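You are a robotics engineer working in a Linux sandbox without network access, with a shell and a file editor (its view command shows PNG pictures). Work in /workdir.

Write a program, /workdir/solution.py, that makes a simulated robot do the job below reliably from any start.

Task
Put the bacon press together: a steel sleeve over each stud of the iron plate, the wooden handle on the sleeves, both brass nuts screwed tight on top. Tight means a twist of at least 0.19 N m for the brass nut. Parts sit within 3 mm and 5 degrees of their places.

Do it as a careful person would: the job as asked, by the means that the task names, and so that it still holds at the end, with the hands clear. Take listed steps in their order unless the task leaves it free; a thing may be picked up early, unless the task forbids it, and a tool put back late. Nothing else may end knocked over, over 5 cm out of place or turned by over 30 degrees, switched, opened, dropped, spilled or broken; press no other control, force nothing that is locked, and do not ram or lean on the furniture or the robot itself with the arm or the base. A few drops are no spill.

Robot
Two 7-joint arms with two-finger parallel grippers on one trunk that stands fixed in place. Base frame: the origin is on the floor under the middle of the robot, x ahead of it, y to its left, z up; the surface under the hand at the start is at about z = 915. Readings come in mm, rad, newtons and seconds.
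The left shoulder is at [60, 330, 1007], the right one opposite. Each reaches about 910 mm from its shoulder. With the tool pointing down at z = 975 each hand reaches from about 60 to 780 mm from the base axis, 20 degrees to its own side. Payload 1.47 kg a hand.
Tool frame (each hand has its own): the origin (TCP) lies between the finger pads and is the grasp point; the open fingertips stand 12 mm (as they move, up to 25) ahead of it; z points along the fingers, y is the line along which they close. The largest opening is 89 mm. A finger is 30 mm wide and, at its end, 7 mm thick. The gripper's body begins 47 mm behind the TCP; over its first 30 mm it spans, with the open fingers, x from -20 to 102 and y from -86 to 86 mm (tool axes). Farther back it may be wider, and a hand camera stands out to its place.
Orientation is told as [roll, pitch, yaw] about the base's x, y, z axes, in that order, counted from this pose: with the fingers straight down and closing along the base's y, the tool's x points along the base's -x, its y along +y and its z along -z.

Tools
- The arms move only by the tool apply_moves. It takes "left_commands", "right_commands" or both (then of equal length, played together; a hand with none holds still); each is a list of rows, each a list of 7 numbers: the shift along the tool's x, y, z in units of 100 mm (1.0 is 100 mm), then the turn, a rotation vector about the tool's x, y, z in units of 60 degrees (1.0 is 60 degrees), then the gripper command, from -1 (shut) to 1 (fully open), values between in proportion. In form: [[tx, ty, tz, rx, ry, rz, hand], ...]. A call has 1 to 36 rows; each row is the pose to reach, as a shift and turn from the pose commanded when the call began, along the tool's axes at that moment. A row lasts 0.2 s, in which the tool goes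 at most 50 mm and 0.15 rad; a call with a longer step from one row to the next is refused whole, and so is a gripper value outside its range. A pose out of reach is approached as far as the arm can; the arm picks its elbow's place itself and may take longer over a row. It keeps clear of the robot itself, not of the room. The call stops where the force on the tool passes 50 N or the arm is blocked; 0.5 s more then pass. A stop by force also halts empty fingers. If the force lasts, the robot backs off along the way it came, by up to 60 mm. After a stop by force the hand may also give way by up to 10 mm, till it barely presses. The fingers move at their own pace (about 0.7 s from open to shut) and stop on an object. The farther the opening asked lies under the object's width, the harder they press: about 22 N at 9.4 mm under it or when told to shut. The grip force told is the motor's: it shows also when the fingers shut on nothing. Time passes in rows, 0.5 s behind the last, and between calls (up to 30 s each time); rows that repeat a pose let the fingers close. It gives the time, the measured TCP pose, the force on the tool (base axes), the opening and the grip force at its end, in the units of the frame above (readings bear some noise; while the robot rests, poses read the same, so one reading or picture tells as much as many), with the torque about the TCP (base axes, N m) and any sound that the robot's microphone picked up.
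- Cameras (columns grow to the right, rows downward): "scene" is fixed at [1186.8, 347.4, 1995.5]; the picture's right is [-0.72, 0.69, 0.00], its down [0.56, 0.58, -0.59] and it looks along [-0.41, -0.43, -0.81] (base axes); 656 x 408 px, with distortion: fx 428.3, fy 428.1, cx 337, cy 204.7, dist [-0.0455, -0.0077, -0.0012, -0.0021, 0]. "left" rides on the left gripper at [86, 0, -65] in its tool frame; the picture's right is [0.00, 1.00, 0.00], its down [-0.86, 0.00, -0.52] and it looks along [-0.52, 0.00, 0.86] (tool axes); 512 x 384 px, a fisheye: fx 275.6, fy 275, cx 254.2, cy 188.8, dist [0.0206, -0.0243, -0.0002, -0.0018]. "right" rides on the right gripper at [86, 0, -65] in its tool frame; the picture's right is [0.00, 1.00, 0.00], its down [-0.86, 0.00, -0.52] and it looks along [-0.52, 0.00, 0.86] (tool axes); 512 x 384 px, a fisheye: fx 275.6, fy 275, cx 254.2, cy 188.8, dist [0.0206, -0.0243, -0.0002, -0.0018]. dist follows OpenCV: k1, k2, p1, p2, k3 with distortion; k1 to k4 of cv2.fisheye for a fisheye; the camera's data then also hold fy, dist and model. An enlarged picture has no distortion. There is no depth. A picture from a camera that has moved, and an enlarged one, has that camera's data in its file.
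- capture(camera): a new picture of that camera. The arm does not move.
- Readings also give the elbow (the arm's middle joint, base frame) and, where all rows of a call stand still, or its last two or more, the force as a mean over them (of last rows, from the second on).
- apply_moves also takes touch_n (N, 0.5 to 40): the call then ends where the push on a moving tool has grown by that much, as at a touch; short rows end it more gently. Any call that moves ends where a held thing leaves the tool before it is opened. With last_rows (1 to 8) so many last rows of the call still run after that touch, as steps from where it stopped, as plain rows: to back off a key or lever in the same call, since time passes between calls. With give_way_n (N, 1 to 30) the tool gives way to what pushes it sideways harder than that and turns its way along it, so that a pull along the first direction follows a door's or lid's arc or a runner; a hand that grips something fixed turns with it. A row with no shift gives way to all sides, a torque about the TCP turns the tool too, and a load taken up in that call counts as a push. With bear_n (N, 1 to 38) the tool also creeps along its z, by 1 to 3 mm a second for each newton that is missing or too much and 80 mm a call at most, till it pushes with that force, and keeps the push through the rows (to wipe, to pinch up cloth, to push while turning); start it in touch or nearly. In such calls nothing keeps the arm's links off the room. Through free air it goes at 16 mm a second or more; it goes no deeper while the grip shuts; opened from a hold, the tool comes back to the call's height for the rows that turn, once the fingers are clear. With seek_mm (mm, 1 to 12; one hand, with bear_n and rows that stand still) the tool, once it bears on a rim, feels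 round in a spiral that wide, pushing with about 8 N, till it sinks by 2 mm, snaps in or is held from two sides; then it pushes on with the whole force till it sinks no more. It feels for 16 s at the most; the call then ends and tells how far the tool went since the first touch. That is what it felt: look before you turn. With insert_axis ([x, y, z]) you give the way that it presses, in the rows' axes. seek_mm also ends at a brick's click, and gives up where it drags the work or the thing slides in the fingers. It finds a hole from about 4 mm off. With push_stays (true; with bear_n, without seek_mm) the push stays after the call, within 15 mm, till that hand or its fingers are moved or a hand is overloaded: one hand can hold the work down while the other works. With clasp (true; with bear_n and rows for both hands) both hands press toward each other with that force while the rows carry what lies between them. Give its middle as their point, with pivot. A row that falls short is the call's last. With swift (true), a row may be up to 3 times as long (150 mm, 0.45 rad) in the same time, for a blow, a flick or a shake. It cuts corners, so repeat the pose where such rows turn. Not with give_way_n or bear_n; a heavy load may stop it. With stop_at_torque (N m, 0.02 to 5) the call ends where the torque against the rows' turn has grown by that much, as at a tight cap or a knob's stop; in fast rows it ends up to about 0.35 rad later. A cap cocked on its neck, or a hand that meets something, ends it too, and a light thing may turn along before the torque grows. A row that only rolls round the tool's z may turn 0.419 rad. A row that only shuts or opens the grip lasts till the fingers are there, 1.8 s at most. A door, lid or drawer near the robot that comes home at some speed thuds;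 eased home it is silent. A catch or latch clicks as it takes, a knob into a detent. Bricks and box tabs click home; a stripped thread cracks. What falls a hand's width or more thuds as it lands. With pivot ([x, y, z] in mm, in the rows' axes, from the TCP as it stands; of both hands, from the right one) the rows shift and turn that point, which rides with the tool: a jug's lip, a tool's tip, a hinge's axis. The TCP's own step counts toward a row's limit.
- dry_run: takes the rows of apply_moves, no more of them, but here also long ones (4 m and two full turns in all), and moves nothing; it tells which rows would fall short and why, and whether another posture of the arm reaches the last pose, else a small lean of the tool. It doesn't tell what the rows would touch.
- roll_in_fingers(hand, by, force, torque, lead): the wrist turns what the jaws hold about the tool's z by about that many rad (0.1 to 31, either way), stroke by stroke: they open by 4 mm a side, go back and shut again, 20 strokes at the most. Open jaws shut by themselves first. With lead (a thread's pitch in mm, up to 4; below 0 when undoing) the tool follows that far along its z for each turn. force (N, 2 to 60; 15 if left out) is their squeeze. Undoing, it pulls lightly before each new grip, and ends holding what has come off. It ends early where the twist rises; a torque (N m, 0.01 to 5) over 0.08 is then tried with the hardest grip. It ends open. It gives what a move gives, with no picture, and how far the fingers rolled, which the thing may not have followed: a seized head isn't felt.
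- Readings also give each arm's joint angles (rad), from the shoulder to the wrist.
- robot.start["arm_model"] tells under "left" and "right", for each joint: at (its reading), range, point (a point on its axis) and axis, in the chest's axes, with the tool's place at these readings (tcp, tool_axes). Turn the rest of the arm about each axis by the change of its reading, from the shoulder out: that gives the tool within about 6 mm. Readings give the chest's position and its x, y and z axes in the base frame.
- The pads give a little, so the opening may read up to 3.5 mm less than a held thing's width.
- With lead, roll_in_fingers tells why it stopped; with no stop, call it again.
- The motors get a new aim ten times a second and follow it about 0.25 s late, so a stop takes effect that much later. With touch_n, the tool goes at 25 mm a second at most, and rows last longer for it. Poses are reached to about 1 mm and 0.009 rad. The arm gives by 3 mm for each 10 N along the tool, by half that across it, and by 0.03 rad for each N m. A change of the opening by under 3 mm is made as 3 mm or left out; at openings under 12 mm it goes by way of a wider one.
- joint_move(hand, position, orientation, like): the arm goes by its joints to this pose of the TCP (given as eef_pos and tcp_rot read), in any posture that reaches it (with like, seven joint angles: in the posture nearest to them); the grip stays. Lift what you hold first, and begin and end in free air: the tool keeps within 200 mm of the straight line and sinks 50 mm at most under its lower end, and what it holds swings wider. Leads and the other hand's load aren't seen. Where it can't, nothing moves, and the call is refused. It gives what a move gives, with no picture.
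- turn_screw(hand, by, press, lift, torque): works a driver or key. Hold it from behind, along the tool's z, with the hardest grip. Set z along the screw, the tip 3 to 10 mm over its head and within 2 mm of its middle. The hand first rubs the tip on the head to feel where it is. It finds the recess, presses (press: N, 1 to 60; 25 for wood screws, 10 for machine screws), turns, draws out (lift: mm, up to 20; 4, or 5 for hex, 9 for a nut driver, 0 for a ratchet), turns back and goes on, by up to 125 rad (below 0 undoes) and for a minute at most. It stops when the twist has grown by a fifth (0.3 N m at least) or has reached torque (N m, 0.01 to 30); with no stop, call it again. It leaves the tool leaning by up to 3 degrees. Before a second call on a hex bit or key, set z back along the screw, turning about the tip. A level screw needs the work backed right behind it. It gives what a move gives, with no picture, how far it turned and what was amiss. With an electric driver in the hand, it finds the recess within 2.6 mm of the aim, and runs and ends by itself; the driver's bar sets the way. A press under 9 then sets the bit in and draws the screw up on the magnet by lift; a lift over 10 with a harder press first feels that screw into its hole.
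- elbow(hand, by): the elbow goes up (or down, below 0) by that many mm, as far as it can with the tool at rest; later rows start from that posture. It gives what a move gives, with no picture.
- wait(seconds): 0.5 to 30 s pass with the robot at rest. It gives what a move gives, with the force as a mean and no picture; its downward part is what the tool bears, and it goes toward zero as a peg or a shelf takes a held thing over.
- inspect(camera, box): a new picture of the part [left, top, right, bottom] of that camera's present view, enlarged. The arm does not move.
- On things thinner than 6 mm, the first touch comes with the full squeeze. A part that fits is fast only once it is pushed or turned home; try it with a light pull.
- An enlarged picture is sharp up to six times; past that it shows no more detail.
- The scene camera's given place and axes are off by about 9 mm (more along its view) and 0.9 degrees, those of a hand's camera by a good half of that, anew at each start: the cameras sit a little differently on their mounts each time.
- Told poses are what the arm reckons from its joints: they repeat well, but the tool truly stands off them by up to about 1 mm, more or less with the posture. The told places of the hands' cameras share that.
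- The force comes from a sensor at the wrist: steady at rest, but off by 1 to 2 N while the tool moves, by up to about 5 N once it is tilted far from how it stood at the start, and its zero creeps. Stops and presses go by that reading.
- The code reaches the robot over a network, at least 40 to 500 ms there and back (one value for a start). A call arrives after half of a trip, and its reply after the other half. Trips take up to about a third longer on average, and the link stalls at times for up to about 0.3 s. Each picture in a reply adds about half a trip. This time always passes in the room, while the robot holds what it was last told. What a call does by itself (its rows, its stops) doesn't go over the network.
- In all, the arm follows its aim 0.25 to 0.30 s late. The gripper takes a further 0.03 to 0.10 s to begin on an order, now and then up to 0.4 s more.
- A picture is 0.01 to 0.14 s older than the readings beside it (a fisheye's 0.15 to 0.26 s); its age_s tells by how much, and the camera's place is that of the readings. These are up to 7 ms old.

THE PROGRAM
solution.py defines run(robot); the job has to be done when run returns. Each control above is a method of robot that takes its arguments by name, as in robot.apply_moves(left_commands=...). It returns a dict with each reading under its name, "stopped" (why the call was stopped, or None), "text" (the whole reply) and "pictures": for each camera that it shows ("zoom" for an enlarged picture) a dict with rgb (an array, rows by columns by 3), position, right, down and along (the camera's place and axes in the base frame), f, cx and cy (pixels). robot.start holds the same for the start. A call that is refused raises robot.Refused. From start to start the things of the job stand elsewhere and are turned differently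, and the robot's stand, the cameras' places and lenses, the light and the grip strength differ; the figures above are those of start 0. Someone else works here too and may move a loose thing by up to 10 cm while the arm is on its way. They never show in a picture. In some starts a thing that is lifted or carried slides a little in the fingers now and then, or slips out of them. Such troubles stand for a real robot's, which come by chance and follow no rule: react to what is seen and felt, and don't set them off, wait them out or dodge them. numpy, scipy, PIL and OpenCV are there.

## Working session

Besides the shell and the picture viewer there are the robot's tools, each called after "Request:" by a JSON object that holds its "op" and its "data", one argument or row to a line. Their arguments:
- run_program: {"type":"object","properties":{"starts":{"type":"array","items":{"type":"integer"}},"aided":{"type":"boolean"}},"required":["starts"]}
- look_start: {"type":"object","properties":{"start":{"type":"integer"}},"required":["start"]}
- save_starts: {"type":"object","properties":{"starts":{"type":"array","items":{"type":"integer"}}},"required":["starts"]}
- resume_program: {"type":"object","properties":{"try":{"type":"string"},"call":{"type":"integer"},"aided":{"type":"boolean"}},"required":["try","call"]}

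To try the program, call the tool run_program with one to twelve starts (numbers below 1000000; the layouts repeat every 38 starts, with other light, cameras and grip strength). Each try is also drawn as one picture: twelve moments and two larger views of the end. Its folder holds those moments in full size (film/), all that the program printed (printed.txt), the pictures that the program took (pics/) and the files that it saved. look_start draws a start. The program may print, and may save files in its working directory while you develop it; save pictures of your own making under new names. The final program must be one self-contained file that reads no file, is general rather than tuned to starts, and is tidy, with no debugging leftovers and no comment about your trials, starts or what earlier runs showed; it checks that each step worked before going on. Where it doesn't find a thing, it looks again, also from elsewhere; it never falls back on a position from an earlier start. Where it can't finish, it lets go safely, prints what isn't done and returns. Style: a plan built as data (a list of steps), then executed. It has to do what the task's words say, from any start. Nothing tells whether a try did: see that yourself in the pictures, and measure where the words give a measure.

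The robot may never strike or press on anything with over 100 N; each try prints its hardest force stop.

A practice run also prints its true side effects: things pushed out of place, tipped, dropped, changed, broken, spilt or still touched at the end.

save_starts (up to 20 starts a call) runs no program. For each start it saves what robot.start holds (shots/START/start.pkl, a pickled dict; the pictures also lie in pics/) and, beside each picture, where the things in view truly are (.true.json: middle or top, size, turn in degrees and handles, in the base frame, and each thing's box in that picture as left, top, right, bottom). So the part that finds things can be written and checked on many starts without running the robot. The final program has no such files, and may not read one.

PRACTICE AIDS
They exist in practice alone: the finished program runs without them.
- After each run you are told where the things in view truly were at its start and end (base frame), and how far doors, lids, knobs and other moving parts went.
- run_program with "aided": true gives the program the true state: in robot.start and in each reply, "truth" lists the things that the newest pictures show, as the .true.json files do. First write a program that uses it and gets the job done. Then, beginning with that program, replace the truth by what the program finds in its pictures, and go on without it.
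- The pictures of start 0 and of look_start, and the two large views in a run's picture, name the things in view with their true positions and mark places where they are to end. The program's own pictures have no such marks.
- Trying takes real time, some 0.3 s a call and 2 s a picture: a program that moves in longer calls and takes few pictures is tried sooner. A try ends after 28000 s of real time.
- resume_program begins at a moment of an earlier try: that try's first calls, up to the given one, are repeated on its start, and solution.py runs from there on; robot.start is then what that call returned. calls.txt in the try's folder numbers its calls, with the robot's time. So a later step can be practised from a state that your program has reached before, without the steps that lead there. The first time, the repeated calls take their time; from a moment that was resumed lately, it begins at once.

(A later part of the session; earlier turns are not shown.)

```bash
cd /workdir; cat src/d_job.py
```

```text
# The job

STATIONS = [("left", [390.0, 190.0, 1190.0], 0.0), ("right", [390.0, -190.0, 1190.0], 0.0),
            ("left", [570.0, 170.0, 1170.0], 5.0), ("right", [570.0, -170.0, 1170.0], -5.0),
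            ("left", [520.0, 0.0, 1150.0], 90.0), ("right", [520.0, 0.0, 1150.0], -90.0),
            ("left", [520.0, 360.0, 1170.0], 30.0), ("right", [520.0, -360.0, 1170.0], -30.0)]
CALIBRATION_VIEWS = [(50.0, 0.0, [40.0, 0.0, 190.0]), (50.0, 0.0, [0.0, 0.0, 110.0]),
                     (110.0, 0.0, [10.0, 45.0, 110.0]), (110.0, 0.0, [10.0, -45.0, 110.0]),
                     (180.0, 0.0, [0.0, 0.0, 110.0]), (180.0, 25.0, [0.0, 0.0, 120.0]),
                     (180.0, 0.0, [60.0, 0.0, 110.0]), (240.0, 0.0, [0.0, 0.0, 110.0])]
ROLLS = [(12.0, 0.36), (12.0, 0.36), (12.0, 0.36), (7.0, 0.36), (4.0, 0.26), (6.0, 0.26), (12.0, 0.23)]
CARRY_STEP = 18.0


class Scene:
    """What is known of the counter: the plate, which of its seats are filled, the loose parts and the bare places."""

    def __init__(self, filled=()):
        self.plate, self.filled, self.loose = None, set(filled), []
        self.bare = np.zeros(Chart.GROUND.shape[:2], bool)

    def mounted(self, kind):
        return sum(other is kind for other, _ in self.filled)

    def missing(self, kind):
        return kind.count > self.mounted(kind) + sum(thing.kind is kind for thing in self.loose)

    def seats(self, kind):
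        offsets = [] if not self.plate else [STUD_OFFSET, -STUD_OFFSET] if kind.round else [0.0]
        return [Thing(kind, self.plate.centre + offset * self.plate.axes[:, 0], self.plate.axes).at(kind.seat)
                for offset in offsets]

    def free_seats(self, kind):
        return [seat for index, seat in enumerate(self.seats(kind)) if (kind, index) not in self.filled]

    def known(self, kind):
        return ([seat for index, seat in enumerate(self.seats(kind)) if (kind, index) in self.filled]
                + [thing for thing in self.loose if thing.kind is kind])

    def fill(self, part):
        """Count a part as mounted if it is at a seat."""
        for index, seat in enumerate(self.seats(part.kind)):
            if part.upright and apart(part.centre, seat.centre) < 14.0 and abs(part.centre[2] - seat.centre[2]) < 12.0:
                self.filled.add((part.kind, index))
                return True
        return False

    def over_plate(self, point):
        return self.plate and (np.abs((point - self.plate.centre) @ self.plate.axes)[:2] < [86.0, 54.0]).all()

    def floor(self, point):
        return COUNTER + PLATE.height if self.over_plate(point) else COUNTER

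    def rested(self, view, part):
        """A part whose height was judged by its size, set on a surface that lies within the error of that."""
        for floor in (self.floor(view.slid_to(part, COUNTER + part.depth).centre), HANDLE_TOP):
            if abs(part.centre[2] - part.depth - floor) < ((view.place[2] - floor) / 65.0) ** 2:
                return view.slid_to(part, floor + part.depth)
        return part

    def standing(self, apart_from=None):
        """Points that fill everything known to stand above the plate's top."""
        clouds = [thing.cloud() for kind in PARTS for thing in self.known(kind) if thing is not apart_from]
        studs = [np.linspace(seat.at(COUNTER).centre, seat.at(STUD_TIP).centre, 16) for seat in self.seats(SLEEVE)]
        return np.vstack(clouds + studs + [np.zeros((1, 3))])

    def obstacles(self, part):
        return np.vstack([self.standing(part)] + ([] if self.over_plate(part.centre) else [self.plate.cloud()]))

    def spots(self, kind):
        """Places on bare counter where a part may be set down, the handiest first."""
        free = Chart.GROUND[::15, ::15][Chart.shrunk(self.bare, kind.length / 2 + 30.0)[::15, ::15]]
        nearest = sorted(free, key=lambda place: apart(place, [430.0, 0.0]))[:12]
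        return [Thing(kind, place, np.eye(3)).at(COUNTER + kind.height / 2) for place in nearest]


class Job:
    def __init__(self, robot):
        self.robot = robot
        self.hands = {side: Hand(robot, side) for side in ("left", "right")}
        self.scene, self.stale = Scene(), True
        self.stations, self.refuge, self.failed_grips = list(STATIONS), None, []

    def use(self, hand):
        for other in self.hands.values():
            if other is not hand:
                other.park()
        hand.get_ready()
        return hand

    # Looking round

    def survey(self):
        """Look from one station after another until everything is accounted for."""
        scene = Scene(self.scene.filled)
        for station in self.stations:
            self.scan(scene, *station)
            if scene.plate and not any(scene.missing(kind) for kind in PARTS):
                break
        note('survey', [(t.kind.name, t.centre, round(t.score, 2), t.upright) for t in [scene.plate] + scene.loose if t], 'filled', [(k.name, i) for k, i in scene.filled])  #D
        if not scene.plate:
            raise Mishap("the plate is nowhere to be seen")
        self.scene, self.stale = scene, False

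    def scan(self, scene, side, tcp, heading):
        hand = self.use(self.hands[side])
        hand.go(np.array(tcp), tool_axes(heading), opening=0.0)
        view = hand.capture()
        chart = Chart(view, hand.sees(Chart.GROUND))
        scene.bare |= chart.bare
        scene.plate = scene.plate or self.find_plate(view, chart)
        for kind in PARTS:
            if scene.missing(kind) and (scene.plate or not scene.filled):
                self.find_parts(scene, hand, view, chart, kind)

    def find_plate(self, view, chart):
        """The plate, with its ends named as before."""
        way = self.scene.plate.axes[:, 0] if self.scene.plate else np.array([0.0, 1.0, 0.0])
        for guess in chart.patches(PLATE):
            plate = view.fit(guess.at(COUNTER + PLATE.height / 2), level(PLATE, 16.0, 6.0), 2.0)
            note('  plate', plate.centre, plate.score, plate.support)  #D
            if plate.score > 1.4:
                return plate if plate.axes[:, 0] @ way > 0.0 else replace(plate, axes=yawed(180.0) @ plate.axes)
        return None

    def find_parts(self, scene, hand, view, chart, kind):
        """Look closely at each place where a picture hints at a part, and at the seats of the part last handled."""
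        if kind is SLEEVE:
            specks = [speck for speck in chart.specks() if not view.hides(scene.standing(), speck.centre)][:14]
            guesses = [view.recognise(speck, [scene.floor(speck.centre)], 18.0, 1.5) for speck in specks]
            note('  specks', [(g.centre[:2].round(), round(g.score, 2), round(g.support, 2), g.upright) for g in guesses if g.score > 0.5])  #D
            guesses = [guess for guess in guesses if guess.score > 0.55 and chart.on_counter(guess)]
            guesses = [replace(guess, axes=np.eye(3)) for guess in sorted(guesses, key=lambda g: -g.support)[:6]]
        else:
            guesses = chart.patches(kind)
        if self.refuge and self.refuge.kind is kind:
            guesses += [seat for seat in scene.free_seats(kind) if hand.sees(seat.cloud()).all()]
        floors = [COUNTER - 18.0, kind.seat - kind.height / 2 + 10.0]
        for guess in guesses:
            if scene.missing(kind) and not any(view.hides(thing.cloud(), guess.centre) for thing in scene.known(kind)):
                close = hand.look(guess, 25.0)
                found = close.recognise(guess, floors, 15.0, 0.9 if kind.round else 1.8)
                note('  found', kind.name, found.centre, round(found.score, 2), round(found.support, 2), found.upright, truth(found))  #D
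                if found.score > SURE and not scene.fill(found) and found.credible:
                    found = scene.rested(close, found)
                    if chart.on_counter(found) and all(apart(found.centre, t.centre) > 17.0 for t in scene.known(kind)):
                        scene.loose.append(found)

    def calibrate(self, side):
        """Find how the camera sits on a hand from views of one round part."""
        hand, scene = self.hands[side], Scene()
        for station in (station for station in STATIONS if station[0] == side):
            self.scan(scene, *station)
            marks = [thing for thing in scene.loose if thing.kind.round and thing.upright]
            if marks:
                break
        else:
            raise Mishap(f"the {side} camera sees no round part")
        mark = min(marks, key=lambda thing: abs(apart(thing.centre, hand.shoulder) - 430.0))
        face = UP * mark.kind.height / 2
        mark, top = mark.at(COUNTER + face[2]), COUNTER + mark.kind.height
        sightings, stands, misses = [], [], []
        for heading, lean, offset in CALIBRATION_VIEWS:
            axes = tool_axes(hand.azimuth(mark.centre) + hand.sign * heading, lean)
            hand.go(hand.drawn_in(mark.centre + face - axes @ offset, axes), axes)
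            span, reading = 20.0 if len(sightings) < 2 else 10.0, hand.tcp - hand.bias
            view = hand.look(mark, span + 4.0)
            stands.append((hand.axes, view.lens["position"] - reading))
            found = view.fit(mark, level(mark.kind, span) + [view.nearer(mark, span)], 0.7)
            if found.score > SURE:
                sightings.append((view, view.project(found.centre + face)))
                hand.fix, point, misses = bundle(sightings, np.r_[mark.centre[:2], top])
                mark = replace(mark, centre=point - face)
        hand.align(stands)
        note('calibrated', side, mark.kind.name, mark.centre, hand.fix[:3], np.degrees(hand.fix[3:]), len(sightings), np.std(misses), 'mount', hand.mount, 'bias', hand.bias)  #D
        if len(sightings) < 6 or np.std(misses) > 0.6:
            hand.fix = np.zeros(6)
            raise Mishap(f"the {side} camera's views do not agree")

    # Fetching and fitting a part

    def fit(self, kind, number):
        """See to it that so many parts of a kind are on the studs."""
        for _ in range(4):
            if self.stale:
                self.survey()
            if self.scene.mounted(kind) >= number:
                return
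            self.stale = True
            hand, part, grip, target = self.choose(kind)
            to_seat = target.centre[2] == kind.seat
            self.refuge = replace(part, axes=grip.axes @ grip.held.axes) if to_seat else target
            self.pick(hand, part, grip)
            if to_seat:
                self.mount(hand, target)
                self.scene.loose.remove(part)
                self.stale = False
            else:
                self.set_down(hand, target)
        raise Mishap(f"the {kind.name} is not on the studs")

    def choose(self, kind):
        """The easiest way to bring a part to a seat, or else to a spot from where that can be done."""
        ways = [way for part in self.scene.loose if part.kind is kind
                for hand in self.hands.values() for way in self.ways(hand, part)]
        if not ways:
            raise Mishap(f"no {kind.name} is in sight and within reach")
        cost, *way = min(ways, key=lambda way: way[0])
        note('choose', kind.name, 'cost', round(cost, 1), way[0].side, way[1].centre, 'hd', round(bearing(way[2].axes[:, 1]) - 90), 'lean', way[2].lean, '->', way[3].centre, round(bearing(way[3].axes[:, 0])))  #D
        return way

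    def ways(self, hand, part):
        """Each grip and target that a hand can manage with a part, after its cost."""
        obstacles, routes = self.scene.obstacles(part), {}
        for grip in grips_on(part):
            lifted = grip.tcp + carried(part).centre - part.centre
            poses = [(tcp, grip.axes) for tcp in (grip.tcp, hand.backed_off(grip.tcp, grip.axes), lifted)]
            cost = hand.strain(poses) + abs(grip.lean) / 12.0
            if cost == np.inf:
                continue
            cost += crowding(grip.tcp, grip.axes, part.kind, obstacles)
            cost += 6.0 * sum(apart(grip.tcp, tcp) < 25.0 and abs(grip.axes[:, 1] @ axes[:, 1]) > 0.85
                              for tcp, axes in self.failed_grips)
            if grip.lean not in routes:
                routes[grip.lean] = self.routes(hand, grip.held, part.upright, obstacles)
            for extra, target in routes[grip.lean]:
                swing = hand.wrist_at(*pose_for(grip.held, target)) - hand.wrist_at(grip.tcp, grip.axes)
                extra += abs(swing) / 150.0 + apart(part.centre, target.centre) / 400.0
                yield cost + extra, hand, part, grip, target

    def routes(self, hand, held, to_seat, obstacles):
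        """Costs and targets for a held part: free seats if it may go there, and else spots on the counter."""
        kind, routes = held.kind, []
        for seat in self.scene.free_seats(kind) if to_seat else []:
            for yaw in np.arange(0.0, 360.0, 20.0 if kind.round else 180.0):
                target = replace(seat, axes=yawed(yaw) @ seat.axes)
                routes.append((hand.strain([pose_for(held, t) for t in (target, carried(target))]), target))
        if all(cost == np.inf for cost, _ in routes):
            for spot in self.scene.spots(kind):
                for yaw in np.arange(0.0, 360.0, 30.0):
                    target = replace(spot, axes=yawed(yaw))
                    cost = hand.strain([pose_for(held, t) for t in (target, carried(target))])
                    if cost < np.inf:
                        cost += crowding(*pose_for(held, target), kind, obstacles)
                        routes.append((10.0 + cost + apart(spot.centre, [430.0, 0.0]) / 50.0, target))
        return sorted((route for route in routes if route[0] < np.inf), key=lambda route: route[0])[:24]

    def pick(self, hand, part, grip):
        """Look at a part from close by, take it and lift it."""
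        kind = part.kind
        self.use(hand).go(hand.backed_off(grip.tcp, grip.axes), grip.axes, opening=opening_for(kind))
        view, turning = hand.look(part, 16.0), [] if part.upright else [spin(UP, 15.0, 10.0)]
        part = view.fit(part, level(kind, 12.0, 5.0) + turning + [view.nearer(part, 10.0)], 0.7 if kind.round else 1.4)
        note(' hover', part.centre, part.score, part.support, truth(part))  #D
        if not part.credible:
            self.failed_grips.append((grip.tcp, grip.axes))
            self.stations.append(self.stations.pop(0))
            raise Mishap(f"the {kind.name} is no longer where it was")
        part = self.scene.rested(view, part)
        grip = max(grips_on(part), key=lambda other: np.trace(other.axes.T @ grip.axes))
        touched = hand.move(grip.tcp - grip.axes[:, 2] * (kind.bite + 8.0), grip.axes, step=20.0, rest=0)
        touched = touched or hand.move(grip.tcp, grip.axes, step=2.5, touch_n=4.0)
        if touched and np.linalg.norm(hand.tcp - grip.tcp) > 3.0:
            self.failed_grips.append((grip.tcp, grip.axes))
            raise Mishap(f"the fingers met something on their way to the {kind.name}")
        hand.set_opening(0.0)
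        if abs(hand.width - kind.width + 1.0) > 3.0:
            raise Mishap(f"the fingers did not close on the {kind.name}")
        gripped = replace(part, axes=grip.axes @ grip.held.axes)
        if part.upright:
            seen = hand.look(gripped, 8.0).fit(gripped, level(kind, 4.0, 2.0), 0.4)
            note(' gripped', (seen.centre - part.centre) @ hand.axes, seen.score, seen.support, 'in hand', (seen.centre - hand.tcp) @ hand.axes)  #D
            gripped = seen if seen.score > SURE else gripped
        hand.take(gripped)
        hand.go(hand.tcp + carried(part).centre - part.centre, hand.axes, step=CARRY_STEP)

    def check_hold(self, hand):
        """Measure again how the part lies in the fingers."""
        view = hand.look(hand.load(), 12.0)
        part, across = hand.load(), hand.axes[:, 1]
        seen = view.fit(part, level(part.kind, 1.0, 0.5), 0.3)
        note(' hold', (seen.centre - part.centre) @ hand.axes, seen.score, part.score)  #D
        if np.linalg.norm(seen.centre - part.centre) > 0.5 or seen.score < 0.75 * part.score:
            size = max(part.kind.length, part.kind.height)
            freedoms = [shift(np.cross(across, unit(view.place - part.centre)), 12.0), shift(across, 0.0),
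                        view.nearer(part, 10.0), spin(across, size / 3.0, 25.0)]
            slid = view.fit(view.fit(part, freedoms, 0.7), [(twist, 0.6) for twist, _ in freedoms], 0.3)
            note(' slid', (slid.centre - part.centre) @ hand.axes, np.degrees(Rotation.from_matrix(part.axes.T @ slid.axes).as_rotvec()), slid.score, truth(slid))  #D
            seen = max(seen, slid, key=lambda thing: thing.score)
        if seen.score < FAINT:
            raise Mishap(f"the {part.kind.name} cannot be made out in the fingers")
        hand.take(seen)

    def mount(self, hand, seat):
        """Put the held part over the stud or studs, lower it to its seat and see that it stays there."""
        kind = seat.kind
        for _ in range(3):
            seat = self.aim(hand, seat)
            if self.lower(hand, seat):
                break
            hand.raise_load()
        else:
            raise Mishap(f"the {kind.name} does not go down on the stud")
        seat = replace(seat, centre=hand.load().at(kind.seat).centre)
        hand.release()
        seen = hand.look(seat, 10.0).fit(seat, level(kind, 3.0, 2.0), 0.5 if kind.round else 1.0)
        note(' confirm', seen.centre - seat.centre, seen.score, seen.support, truth(seen))  #D
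        if seen.score < FAINT or not self.scene.fill(seen):
            raise Mishap(f"the {kind.name} is not to be seen at its seat")

    def aim(self, hand, seat):
        """The seat as this hand's camera finds it from close by, beside the part that it holds."""
        kind = seat.kind
        tcp, axes = pose_for(hand.held, carried(seat))
        across = axes[:, 1]
        back = unit(np.cross(across, UP))
        asides = [tcp + 22.0 * back] if kind.round else [tcp + 42.0 * back + s * 40.0 * across for s in (1, -1)]
        aside = max(asides, key=lambda place: hand.slack(place, axes))
        hand.go(hand.drawn_in(aside, axes), axes, step=CARRY_STEP)
        tips = []
        for offset in [0.0] if kind.round else [STUD_OFFSET, -STUD_OFFSET]:
            guess = Thing(STUD, seat.centre + offset * seat.axes[:, 0], np.eye(3)).at(STUD_TIP)
            stud = hand.look(guess, 10.0).fit(guess, level(STUD, 11.0), 0.45)
            note(' stud', stud.centre - guess.centre, stud.score, stud.support)  #D
            if stud.score < SURE:
                raise Mishap("the stud is not where it was")
            tips.append(stud.centre)
        note(' spacing', apart(tips[0], tips[-1]))  #D
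        self.check_hold(hand)
        axes = seat.axes if kind.round else yawed(bearing(tips[0] - tips[1]))
        return Thing(kind, np.mean(tips, axis=0), axes).at(kind.seat)

    def lower(self, hand, seat):
        """Thread the held part on by feel; tells whether it came to rest on its seat."""
        kind = seat.kind
        home, axes = pose_for(hand.held, seat)
        rim = home + UP * (STUD_TIP - kind.seat + kind.height / 2)
        hand.settle(rim + UP * 4.0, axes)
        note(' over', hand.tcp - rim)  #D
        if hand.move(rim - UP * 4.5, axes, step=0.8, touch_n=4.0) and hand.tcp[2] > rim[2] - 3.0:
            note(' TOUCHED', hand.tcp - rim)  #D
            down = [float(value) for value in -hand.axes[2]]
            hand.rows([np.zeros(6)] * 3, bear_n=6.0, seek_mm=2.5, insert_axis=down)
            note(' SOUGHT', hand.tcp - rim)  #D
            if hand.tcp[2] > rim[2] - 3.0:
                return False
        for above, step, push in ((5.0, 4.0, 9.0), (-3.0, 0.8, 5.0)):
            if hand.tcp[2] > home[2] + above + 0.5:
                hand.move(np.r_[hand.tcp[:2], home[2] + above], step=step, touch_n=push)
        note(' seat depth', hand.tcp - home)  #D
        return hand.tcp[2] < home[2] + 2.5

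    def set_down(self, hand, target):
        """Stand the held part on what is beneath a target."""
        hand.go(*pose_for(hand.held, carried(target)), step=CARRY_STEP)
        tcp, axes = pose_for(hand.held, target)
        if not hand.move(tcp + UP * 14.0, axes, step=5.0, touch_n=5.0):
            hand.move(tcp - UP * 6.0, axes, step=1.0, touch_n=3.5)
        note(' set down', hand.tcp - tcp)  #D
        hand.release()

    # Screwing a nut tight

    def tighten(self, index):
        """Run a nut down until the wrist feels the twist, and see that it then sits on the handle."""
        if self.stale:
            self.survey()
        self.stale = True
        seat = self.scene.seats(NUT)[index]
        hand = self.use(min(self.hands.values(), key=lambda hand: apart(hand.shoulder, seat.centre)))
        heading = hand.azimuth(seat.centre) + 180.0
        nut = self.view_nut(hand, seat, heading)
        tcp, axes = hand.rolling_pose(nut, heading)
        hand.go(hand.drawn_in(hand.backed_off(tcp, axes), axes), axes, step=15.0)
        if hand.move(tcp, axes, step=3.0, touch_n=4.0):
            raise Mishap("the fingers met something on their way to the nut")
        for angle, twist in ROLLS:
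            if hand.roll(nut, angle, twist):
                break
            nut = self.measure_nut(hand, nut, 6.0)
        else:
            raise Mishap("the nut does not come tight")
        hand.set_opening(opening_for(NUT))
        hand.withdraw()
        if self.view_nut(hand, nut, heading).centre[2] - NUT.height / 2 > HANDLE_TOP + 3.0:
            raise Mishap("the nut is stuck above the handle")
        self.stale = False

    def view_nut(self, hand, guess, heading):
        """Measure a nut on its stud from nearly straight above."""
        axes = tool_axes(heading)
        hand.go(hand.drawn_in(guess.at(NUT.seat).centre - axes @ [60.0, 0.0, 56.0], axes), axes,
                opening=opening_for(NUT))
        return self.measure_nut(hand, guess, 13.0)

    def measure_nut(self, hand, guess, span):
        view = hand.look(guess, span + 4.0)
        nut = view.fit(guess, level(NUT, span) + [view.nearer(guess, 0.7 * span)], 0.6)
        note(' nut', nut.centre, nut.score, nut.support, truth(nut))  #D
        if nut.score < SURE:
            raise Mishap("no nut is to be seen on the stud")
        return nut

    # Ending

    def let_go(self):
        """Set down what a hand still holds and draw the hands back."""
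        self.stale = True
        for hand in self.hands.values():
            if hand.held:
                hand.raise_load()
                self.set_down(hand, self.refuge)
            if np.linalg.norm(hand.tcp - hand.home) > 10.0:
                hand.set_opening(max(hand.width, opening_for(HANDLE)))
                hand.park()

    def clear(self):
        for hand in self.hands.values():
            hand.park()

    def attempt(self, title, action, *arguments):
        """Try a step, and try it again after each mishap; tells whether it is done."""
        note('==', title)  #D
        for _ in range(TRIES):
            try:
                action(self, *arguments)
                return True
            except (Mishap, self.robot.Refused) as trouble:
                print(f"{title}: {trouble}")
            try:
                self.let_go()
            except (Mishap, self.robot.Refused) as trouble:
                print(f"letting go: {trouble}")
        return False


def bundle(sightings, guess):
    """A camera's offset on its mount, the place of a point of known height that it saw, and each view's miss."""
    def misses(values):
        point = guess + values[6:]
        return np.ravel([(view.correct(values[:6]).project(point) - pixel) / view.scale(point)
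                         for view, pixel in sightings])

    def residuals(values):
        return np.r_[misses(values) / 0.2, values / [4.0, 4.0, 8.0, 0.007, 0.007, 0.007, 30.0, 30.0, 0.5]]

    values = least_squares(residuals, np.zeros(9), x_scale=[1, 1, 1, 0.01, 0.01, 0.01, 1, 1, 1]).x
    return values[:6], guess + values[6:], misses(values)


TRIES = 6
PLAN = [
    ("calibrate the left camera", Job.calibrate, "left"),
    ("calibrate the right camera", Job.calibrate, "right"),
    ("find the plate and the parts", Job.survey),
    ("put a sleeve over the first stud", Job.fit, SLEEVE, 1),
    ("put a sleeve over the second stud", Job.fit, SLEEVE, 2),
    ("put the handle on the sleeves", Job.fit, HANDLE, 1),
    ("put the first nut on", Job.fit, NUT, 1),
    ("put the second nut on", Job.fit, NUT, 2),
    ("screw the first nut tight", Job.tighten, 0),
    ("screw the second nut tight", Job.tighten, 1),
]


def run(robot):
    job, undone = Job(robot), list(PLAN)
    while undone and job.attempt(*undone[0]):
        undone.pop(0)
    job.attempt("take the hands clear", Job.clear)
    if undone:
        print("Not done: " + "; ".join(step[0] for step in undone))
    else:
        print("The press is assembled and both nuts are tight.")
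```

```bash
cd /workdir; ls dev; cat dev/build.py dev/chaos.py dev/ed.py dev/fits.py dev/summ.py; ls runs | tail -30
```

```text
base.py
build.py
c1.py
cam.py
chaos.py
core.py
dat.py
e1.py
e10.py
e11.py
e2.py
e3.py
e4.py
e5.py
e6.py
e7.py
e8.py
e9.py
ed.py
fits.pkl
fits.py
montage.py
old
p1.py
see.py
summ.py
t1.py
t10.py
t11.py
t12.py
t13.py
t14.py
t15.py
t16.py
t17.py
t18.py
t19.py
t2.py
t20.py
t21.py
t22.py
t23.py
t24.py
t25.py
t26.py
t3.py
t4.py
t5.py
t6.py
t7.py
t8.py
t9.py
v1.py
v2.py
import sys
src=''.join(open('/workdir/src/'+f).read() for f in('a_base.py','b_see.py','c_hand.py','d_job.py'))
if 'final' in sys.argv:
    src=''.join(l for l in src.splitlines(True) if not l.rstrip().endswith('#D'))
else:
    src+='''

import time as _time
_T0=_time.time(); _LOG=[None]
np.set_printoptions(precision=2,suppress=True,linewidth=200,legacy='1.25')
def note(*a):
    if _LOG[0] is None: _LOG[0]=open('log.txt','w')
    print('%4d'%(_time.time()-_T0),*[round(x,2) if isinstance(x,float) else x for x in a],file=_LOG[0],flush=True)
_print=print
def print(*a,**k):
    _print(*a,**k)
    if not k: note('PRINT',*a)
_TRUTH=[]
def truth(thing):
    T=[t for t in _TRUTH if thing.kind.name in t['name']]
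    if not T: return ''
    t=min(T,key=lambda t:np.linalg.norm(np.array(t['centre'])-thing.centre))
    return 'TRUE',thing.centre-t['centre'],t['tilt'],t['yaw']
import pickle as _pickle, sys as _sys
_REC=[None]; _COUNT=[0]
class _Spy:
    def __init__(s,r): s._r=r; s.start=r.start; s.Refused=r.Refused
    def __getattr__(s,n):
        def call(**k):
            r=getattr(s._r,n)(**k)
            if r.get('truth'): _TRUTH[:]=r['truth']
            if n in('capture','inspect'):
                for p in r['pictures'].values(): p['number']=_COUNT[0]
                _COUNT[0]+=1
            for l in r['text'].splitlines():
                if 'sound' in l or 'thud' in l or 'crack' in l or 'click' in l: note('HEARD',l[:200])
            return r
        return call
_fit=View.fit
def _spyfit(s,thing,freedoms,coarse,*a,**k):
    out=_fit(s,thing,freedoms,coarse,*a,**k)
    if 'model' not in s.lens or thing.kind is PLATE:
        if _REC[0] is None: _REC[0]=open('fits.pkl','wb')
        _pickle.dump(dict(n=s.lens.get('number'),by=_sys._getframe(1).f_code.co_name,place=s.place,axes=s.axes,kind=thing.kind.name,guess=(thing.centre,thing.axes),out=(out.centre,out.axes,out.score,out.support),truth=list(_TRUTH),freedoms=freedoms,coarse=coarse),_REC[0]); _REC[0].flush()
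    return out
View.fit=_spyfit
_run=run
def run(robot):
    cv2.setNumThreads(1)
    _run(_Spy(robot))
    note('cpu',_time.process_time())
'''
    for f in sys.argv[1:]: src+='\n'+open(f).read()
open('/workdir/solution.py','w').write(src)
_aim=Job.aim; _left={'sleeve':2,'handle':1,'nut':2}; _rng=[None]
def _chaos_aim(self,hand,seat):
    kind=seat.kind
    if _rng[0] is None: _rng[0]=np.random.default_rng(int(self.robot.start['pictures']['scene']['rgb'].sum())%100000+SEED)
    rng=_rng[0]
    if _left[kind.name]>0 and rng.random()<0.8:
        _left[kind.name]-=1
        tcp,axes=pose_for(hand.held,carried(seat))
        back=unit(np.cross(axes[:,1],UP))
        aside=hand.drawn_in(tcp+(22.0 if kind.round else 42.0)*back+(0 if kind.round else 40*axes[:,1]),axes)
        d=apart(aside,hand.tcp); f=max(0.0,1-rng.uniform(0,130)/d)
        sw=Rotation.from_matrix(axes@hand.axes.T).as_rotvec()
        try: hand.go(hand.tcp+(aside-hand.tcp)*f,axes if f>0.6 else hand.axes,step=CARRY_STEP)
        except Mishap as e: note('chaos go',str(e)); raise
        note('CHAOS drop',kind.name,hand.load().centre,'seat',seat.centre)
        hand.held=None; hand.grip=np.clip((kind.width+8)/44.5-1,-1,1)
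        d=unit(np.r_[(aside-hand.tcp)[:2],0]+1e-3)@hand.axes*0.18
        hand.rows([np.r_[d*k,0,0,0] for k in (0.5,1,1,1)])
        hand.capture(); note('CHAOS now',[(t['name'][-6:],t['centre'],t['tilt']) for t in _TRUTH if kind.name in t['name']])
        raise Mishap('chaos')
    return _aim(self,hand,seat)
Job.aim=_chaos_aim
PLAN[:]=PLAN[:-2]
SEED=0
def edit(p,pairs):
    p='/workdir/src/'+p; s=open(p).read()
    for a,b in pairs:
        assert s.count(a)==1,(p,a,s.count(a))
        s=s.replace(a,b)
    open(p,'w').write(s)
import pickle,glob,json,sys,numpy as np
sys.path.insert(0,'/workdir'); sys.path.insert(0,'/workdir/dev')
from PIL import Image, ImageDraw
import solution as S
from dat import sheet
KINDS={k.name:k for k in(S.PLATE,S.STUD,S.SLEEVE,S.HANDLE,S.NUT)}
def fits(run):
    files=[f for f in sorted(glob.glob(f'/workdir/runs/{run}/pics/*.png'),key=lambda f:int(f.split('/')[-1].split('_')[0])) if not f.split('/')[-1].startswith('000_')]
    f=open(f'/workdir/runs/{run}/fits.pkl','rb'); out=[]
    while True:
        try: d=pickle.load(f)
        except EOFError: break
        d['file']=files[d['n']] if d['n'] is not None and d['n']<len(files) else None; d['run']=run
        out.append(d)
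    return out
def view(d):
    pic=json.load(open(d['file'][:-4]+'.json')); pic={k:(np.array(v) if isinstance(v,list) else v) for k,v in pic.items()}
    pic['rgb']=np.array(Image.open(d['file']).convert('RGB'))
    v=S.View(pic,np.zeros(6)); v.place,v.axes=d['place'],d['axes']; return v
def thing(d,key='out'): return S.Thing(KINDS[d['kind']],*d[key])
def draw(v,*things):
    im=Image.fromarray(v.rgb); dr=ImageDraw.Draw(im)
    for t,col in zip(things,[(255,0,0),(0,255,0),(0,128,255)]):
        o=t.kind.outline((v.place-t.centre)@t.axes)
        for x,y in v.project(t.centre+o[:,:3]@t.axes.T): dr.ellipse([x-1.5,y-1.5,x+1.5,y+1.5],fill=col)
    return np.array(im)
def near(run,xyz):
    return [d for d in fits(run) if np.linalg.norm(d['out'][0]-xyz)<0.05]
import sys,glob,re,numpy as np
for d in sorted(glob.glob(f'/workdir/runs/{sys.argv[1]}_start*'),key=lambda d:int(d.split('start')[1])):
    L=open(d+'/log.txt').read().splitlines()
    rolls=[re.sub(r'.* roll ([\d.]+) ([\d.]+) .*\] ([\d.]+|None) (\d+|None) (.*)',lambda m:f"{m[2]}:{m[3]}"+('*' if 'torque asked' in m[5] else '' if m[5]=='None' else '?'+m[5][:40]),l) for l in L if ' roll ' in l]
    J=np.array([[float(x) for x in re.search(r'J \[(.*?)\]',l)[1].split()] for l in L if ' J [' in l])
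    print(d.split('/')[-1],'real',L[-1].split()[0],L[-1].split()[-1],'touch',sum('TOUCHED' in l for l in L),'slid',sum(' slid' in l for l in L),'j1max',np.abs(J[:,0]).max(),'j7max',np.abs(J[:,6]).max(),' '.join(rolls))
021_start19
021_start2
021_start24
021_start27
021_start6
021_start7
021_start8
022_start7
023_start7
024_start1
025_start10
025_start11
025_start12
025_start15
025_start16
025_start17
025_start18
025_start3
025_start4
025_start5
025_start7
025_start9
026_start0
026_start16
026_start20
026_start21
026_start22
026_start23
026_start25
026_start26
```

```bash
cd /workdir; cat dev/debug*.py 2>/dev/null; ls -t dev | head -20; nproc; free -g
```

```text
t26.py
chaos.py
summ.py
ed.py
t25.py
t24.py
t23.py
t22.py
t21.py
fits.pkl
t19.py
e11.py
e10.py
t20.py
build.py
fits.py
t18.py
e9.py
old
t17.py
2
               total        used        free      shared  buff/cache   available
Mem:               3           0           3           0           0           3
Swap:              0           0           0
```

```bash
cd /workdir; cp -r src src_v26; grep -h " confirm" runs/025_*/log.txt runs/021_*/log.txt | awk '{print}' | sed 's/\[[^]]*\]//' | awk '{print $3,$4}' | paste - - - - - | head -30; grep -h "CHAOS now" runs/026*/log.txt | cut -c1-220
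```

```text
1.58 0.8	1.12 0.35	1.44 0.57	2.35 1.89	2.01 1.6
1.77 0.93	1.54 0.66	1.31 0.58	2.44 1.71	2.25 1.78
1.03 0.39	1.0 0.3	1.07 0.37	1.99 1.4	2.05 1.72
1.42 0.62	1.21 0.59	1.12 0.46	2.13 1.71	1.98 1.48
1.14 0.47	1.56 0.75	1.51 0.83	1.53 0.64	2.27 1.72
2.41 1.9	1.25 0.58	1.24 0.52	1.37 0.68	2.21 1.47
1.84 1.37	1.11 0.43	1.45 0.6	1.36 0.53	1.99 1.27
1.98 1.2	1.23 0.5	1.21 0.36	1.44 0.68	2.22 1.53
2.0 1.45	1.09 0.45	1.14 0.54	1.21 0.56	1.75 1.28
2.13 1.53	1.09 0.49	1.62 0.87	0.99 0.0	2.0 1.18
1.73 1.06	1.35 0.6	1.3 0.54	1.17 0.42	2.31 1.83
2.12 1.37	1.22 0.44	0.95 0.38	1.38 0.69	2.17 1.42
2.49 2.1	1.03 0.28	1.63 0.82	1.69 0.91	2.17 1.72
1.77 1.37	0.81 -0.02	1.08 0.3	1.24 0.57	2.48 1.85
2.18 1.78	1.25 0.47	1.23 0.48	1.59 0.84	2.34 2.0
1.81 1.41	1.25 0.48	1.3 0.6	1.48 0.82	2.2 1.61
1.75 1.27	0.19 -0.22	1.36 0.47	1.34 0.51	2.26 1.46
1.58 1.02	1.25 0.39	1.47 0.72	1.37 0.56	2.39 1.78
2.47 1.91	1.2 0.43	1.25 0.51	1.53 0.69	2.52 2.12
2.09 1.23	1.35 0.56	1.63 0.8	1.32 0.57	1.77 1.05
1.27 0.49	1.86 0.98	1.62 0.67	1.4 0.55	2.23 1.51
1.72 1.22	1.03 0.4	1.26 0.44	1.53 0.72	2.04 1.29
1.73 1.05	1.15 0.36	1.43 0.67	1.52 0.77	2.26 1.8
1.65 1.15				
 410 CHAOS now [('sleeve', [563.0, -91.0, 930.0], 113), ('sleeve', [552.0, 309.0, 933.0], 0)]
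 824 CHAOS now [('sleeve', [563.0, -91.0, 930.0], 113), ('sleeve', [554.0, -4.0, 942.0], 0)]
1034 CHAOS now [('handle', [505.0, 35.0, 933.0], 0)]
 493 CHAOS now [('sleeve', [486.0, -111.0, 944.0], 0), ('sleeve', [478.0, 120.0, 933.0], 0)]
 649 CHAOS now [('sleeve', [486.0, -111.0, 944.0], 0), ('sleeve', [475.0, 34.0, 933.0], 2)]
 883 CHAOS now [('handle', [452.0, -17.0, 933.0], 0)]
 427 CHAOS now [('sleeve', [625.0, 100.0, 933.0], 0), ('sleeve', [657.0, 169.0, 933.0], 0)]
 784 CHAOS now [('handle', [545.0, 58.0, 931.0], 6)]
1476 CHAOS now [('ss nut', [699.0, -170.0, 922.0], 0), ('ss nut', [560.0, -189.0, 922.0], 0)]
1660 CHAOS now [('ss nut', [699.0, -170.0, 922.0], 0), ('ss nut', [475.0, -288.0, 922.0], 0)]
 381 CHAOS now [('sleeve', [562.0, -102.0, 933.0], 0), ('sleeve', [623.0, 277.0, 933.0], 0)]
 642 CHAOS now [('sleeve', [556.0, -47.0, 942.0], 0), ('sleeve', [549.0, 61.0, 944.0], 0)]
 826 CHAOS now [('handle', [511.0, 57.0, 933.0], 0)]
 391 CHAOS now [('sleeve', [518.0, 200.0, 933.0], 0), ('sleeve', [342.0, 148.0, 933.0], 0)]
 474 CHAOS now [('sleeve', [518.0, 200.0, 933.0], 0), ('sleeve', [362.0, 148.0, 933.0], 0)]
 770 CHAOS now [('ss nut', [377.0, -295.0, 928.0], 90), ('ss nut', [492.0, -161.0, 922.0], 0)]
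1025 CHAOS now [('ss nut', [-122.0, 129.0, 13.0], 90), ('ss nut', [443.0, -23.0, 922.0], 180)]
 338 CHAOS now [('sleeve', [586.0, 54.0, 942.0], 0), ('sleeve', [513.0, -140.0, 933.0], 0)]
 686 CHAOS now [('sleeve', [582.0, 50.0, 942.0], 0), ('sleeve', [616.0, -38.0, 944.0], 0)]
 899 CHAOS now [('handle', [563.0, 68.0, 933.0], 0)]
 316 CHAOS now [('sleeve', [415.0, 96.0, 933.0], 0), ('sleeve', [574.0, 94.0, 933.0], 0)]
 410 CHAOS now [('sleeve', [415.0, 96.0, 933.0], 0), ('sleeve', [592.0, 63.0, 923.0], 90)]
1014 CHAOS now [('handle', [448.0, 87.0, 933.0], 0)]
 357 CHAOS now [('sleeve', [442.0, 76.0, 923.0], 90), ('sleeve', [495.0, 215.0, 933.0], 0)]
 516 CHAOS now [('sleeve', [442.0, 76.0, 923.0], 90), ('sleeve', [498.0, 4.0, 933.0], 0)]
1209 CHAOS now [('handle', [464.0, -52.0, 933.0], 0)]
```

```bash
cd /workdir; cat dev/t26.py; cat dev/dat.py | head -40; grep -h "slipped" -B1 runs/02[15]_*/log.txt | cut -c1-170; du -sh runs; df -h /workdir | tail -1
```

```text
import sys; sys.path.insert(0,'/workdir/dev')
from fits import *
from scipy.optimize import minimize
D=[near('026_start22',xyz)[0] for xyz in ([443.1,-23.65,921.38],[444.14,-20.91,918.37],[494.79,51.14,990.64])]+[[d for d in fits('026_start22') if d['by']=='mount'][-1]]
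V=[view(d) for d in D]
C=[np.array([443,-23.6,922.5]),np.array([443.5,-21,922.5]),np.array([494,46,987.5]),np.array([495,46,987.5])]
def rings(p):
    return [(p[0],7.5),(p[1],7.5),(p[2],7.5-p[3]),(11.93,p[4])]
def sc(v,c,p,blur):
    o=np.vstack([S.ring(r,S.UP*z,40) for r,z in rings(p)])
    return v.agreement((c+o[:,:3])[None],o[None,:,3:],blur).mean()
p=np.array([7,4.2,3.3,0.7,2.0])
for blur in(6,3,1.5):
    for i,v in enumerate(V):
        C[i][:2]=minimize(lambda x:-sc(v,np.r_[x,C[i][2]],p,blur),C[i][:2],method='Nelder-Mead',options=dict(initial_simplex=C[i][:2]+np.array([[0,0],[1,0],[0,1]]))).x
    p=minimize(lambda p:-sum(sc(v,c,p,blur) for v,c in zip(V,C)),p,method='Nelder-Mead',options=dict(initial_simplex=p+np.vstack([0*p,np.eye(5)*.3]))).x
    print(p,[round(sc(v,c,p,blur),2) for v,c in zip(V,C)])
ims=[]
for v,c in zip(V,C):
    im=Image.fromarray(v.rgb); dr=ImageDraw.Draw(im)
    for r,z in rings(p):
        for x,y in v.project(c+S.ring(r,S.UP*z,40)[:,:3]): dr.ellipse([x-1,y-1,x+1,y+1],fill=(255,0,0))
    for x,y in v.project(c+S.ring(12.9,S.UP*-6.7,40)[:,:3]): dr.ellipse([x-1,y-1,x+1,y+1],fill=(0,0,255))
    ims.append(np.array(im))
sheet(ims,4)
import pickle, cv2, numpy as np
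from PIL import Image, ImageDraw
def load(run):
    D=pickle.load(open(f'/workdir/runs/{run}/data.pkl','rb'))
    for d in D['data']: d['pic']['rgb']=cv2.imdecode(d['pic']['rgb'],1)
    return D
def sheet(ims,cols,out='/tmp/a.png',size=None,labels=None):
    ims=[Image.fromarray(np.ascontiguousarray(i)).convert('RGB') for i in ims]
    if size: ims=[i.resize((size,int(size*i.size[1]/i.size[0])),Image.LANCZOS) for i in ims]
    w=max(i.size[0] for i in ims); h=max(i.size[1] for i in ims)
    M=Image.new('RGB',(w*cols,h*((len(ims)+cols-1)//cols)))
    for i,im in enumerate(ims):
        if labels: ImageDraw.Draw(im).text((3,3),labels[i],fill=(255,0,255))
        M.paste(im,((i%cols)*w,(i//cols)*h))
    M.save(out)
 486    mv l 7 {} [ 430.07  186.86 1018.9 ] w 0.0 17.0 F [-0.3  0.3  0. ] T [-0.06 -0.03 -0.01] stopped in row 6 (left hand): the held thing left the tool; the commanded 
 486 PRINT put the handle on the sleeves: the handle slipped out of the left hand
--
 846    mv r 7 {} [ 565.31 -173.7  1010.8 ] w 0.0 22.7 F [ 0.4 -0.1 -0.8] T [0.04 0.05 0.01] stopped in row 5 (right hand): the held thing left the tool; the commanded po
 846 PRINT put the first nut on: the nut slipped out of the right hand
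--
 944    mv l 7 {} [ 570.57  255.26 1033.9 ] w 0.0 22.4 F [-0.1  0.5  0.1] T [-0.08 -0.02  0.  ] J [ 0.3   0.13 -0.17  1.7   0.02  1.31 -1.8 ] stopped in row 7 (left hand)
 944 PRINT put the handle on the sleeves: the handle slipped out of the left hand
--
1055    mv l 20 {} [ 535.17  194.16 1034.4 ] w 0.0 22.5 F [-0.1  0.5  0.5] T [-0.09 -0.01  0.  ] J [ 0.16  0.05  0.13  1.78 -0.01  1.3  -0.04] stopped in row 9 (left hand
1055 PRINT put the handle on the sleeves: the handle slipped out of the left hand
--
 603    mv r 7 {} [ 483.61 -141.07 1044.6 ] w 0.0 22.8 F [ 0.4 -0.1  0. ] T [ 0.01  0.04 -0.01] J [ 0.29 -0.05  0.13  1.88  0.01  1.32 -0.11] stopped in row 6 (right hand
 603 PRINT put a sleeve over the first stud: the sleeve slipped out of the right hand
--
 811    mv l 14 {} [ 526.39  184.75 1047.2 ] w 0.0 22.5 F [-0.1 -0.1 -0.1] T [ 0.02 -0.01  0.01] J [ 0.33  0.04 -0.02  1.77  0.    1.34 -1.09] stopped in row 4 (left hand
 811 PRINT put a sleeve over the second stud: the sleeve slipped out of the left hand
2.2G	runs
/dev/vda        252G  3.7G   78G   5% /
```

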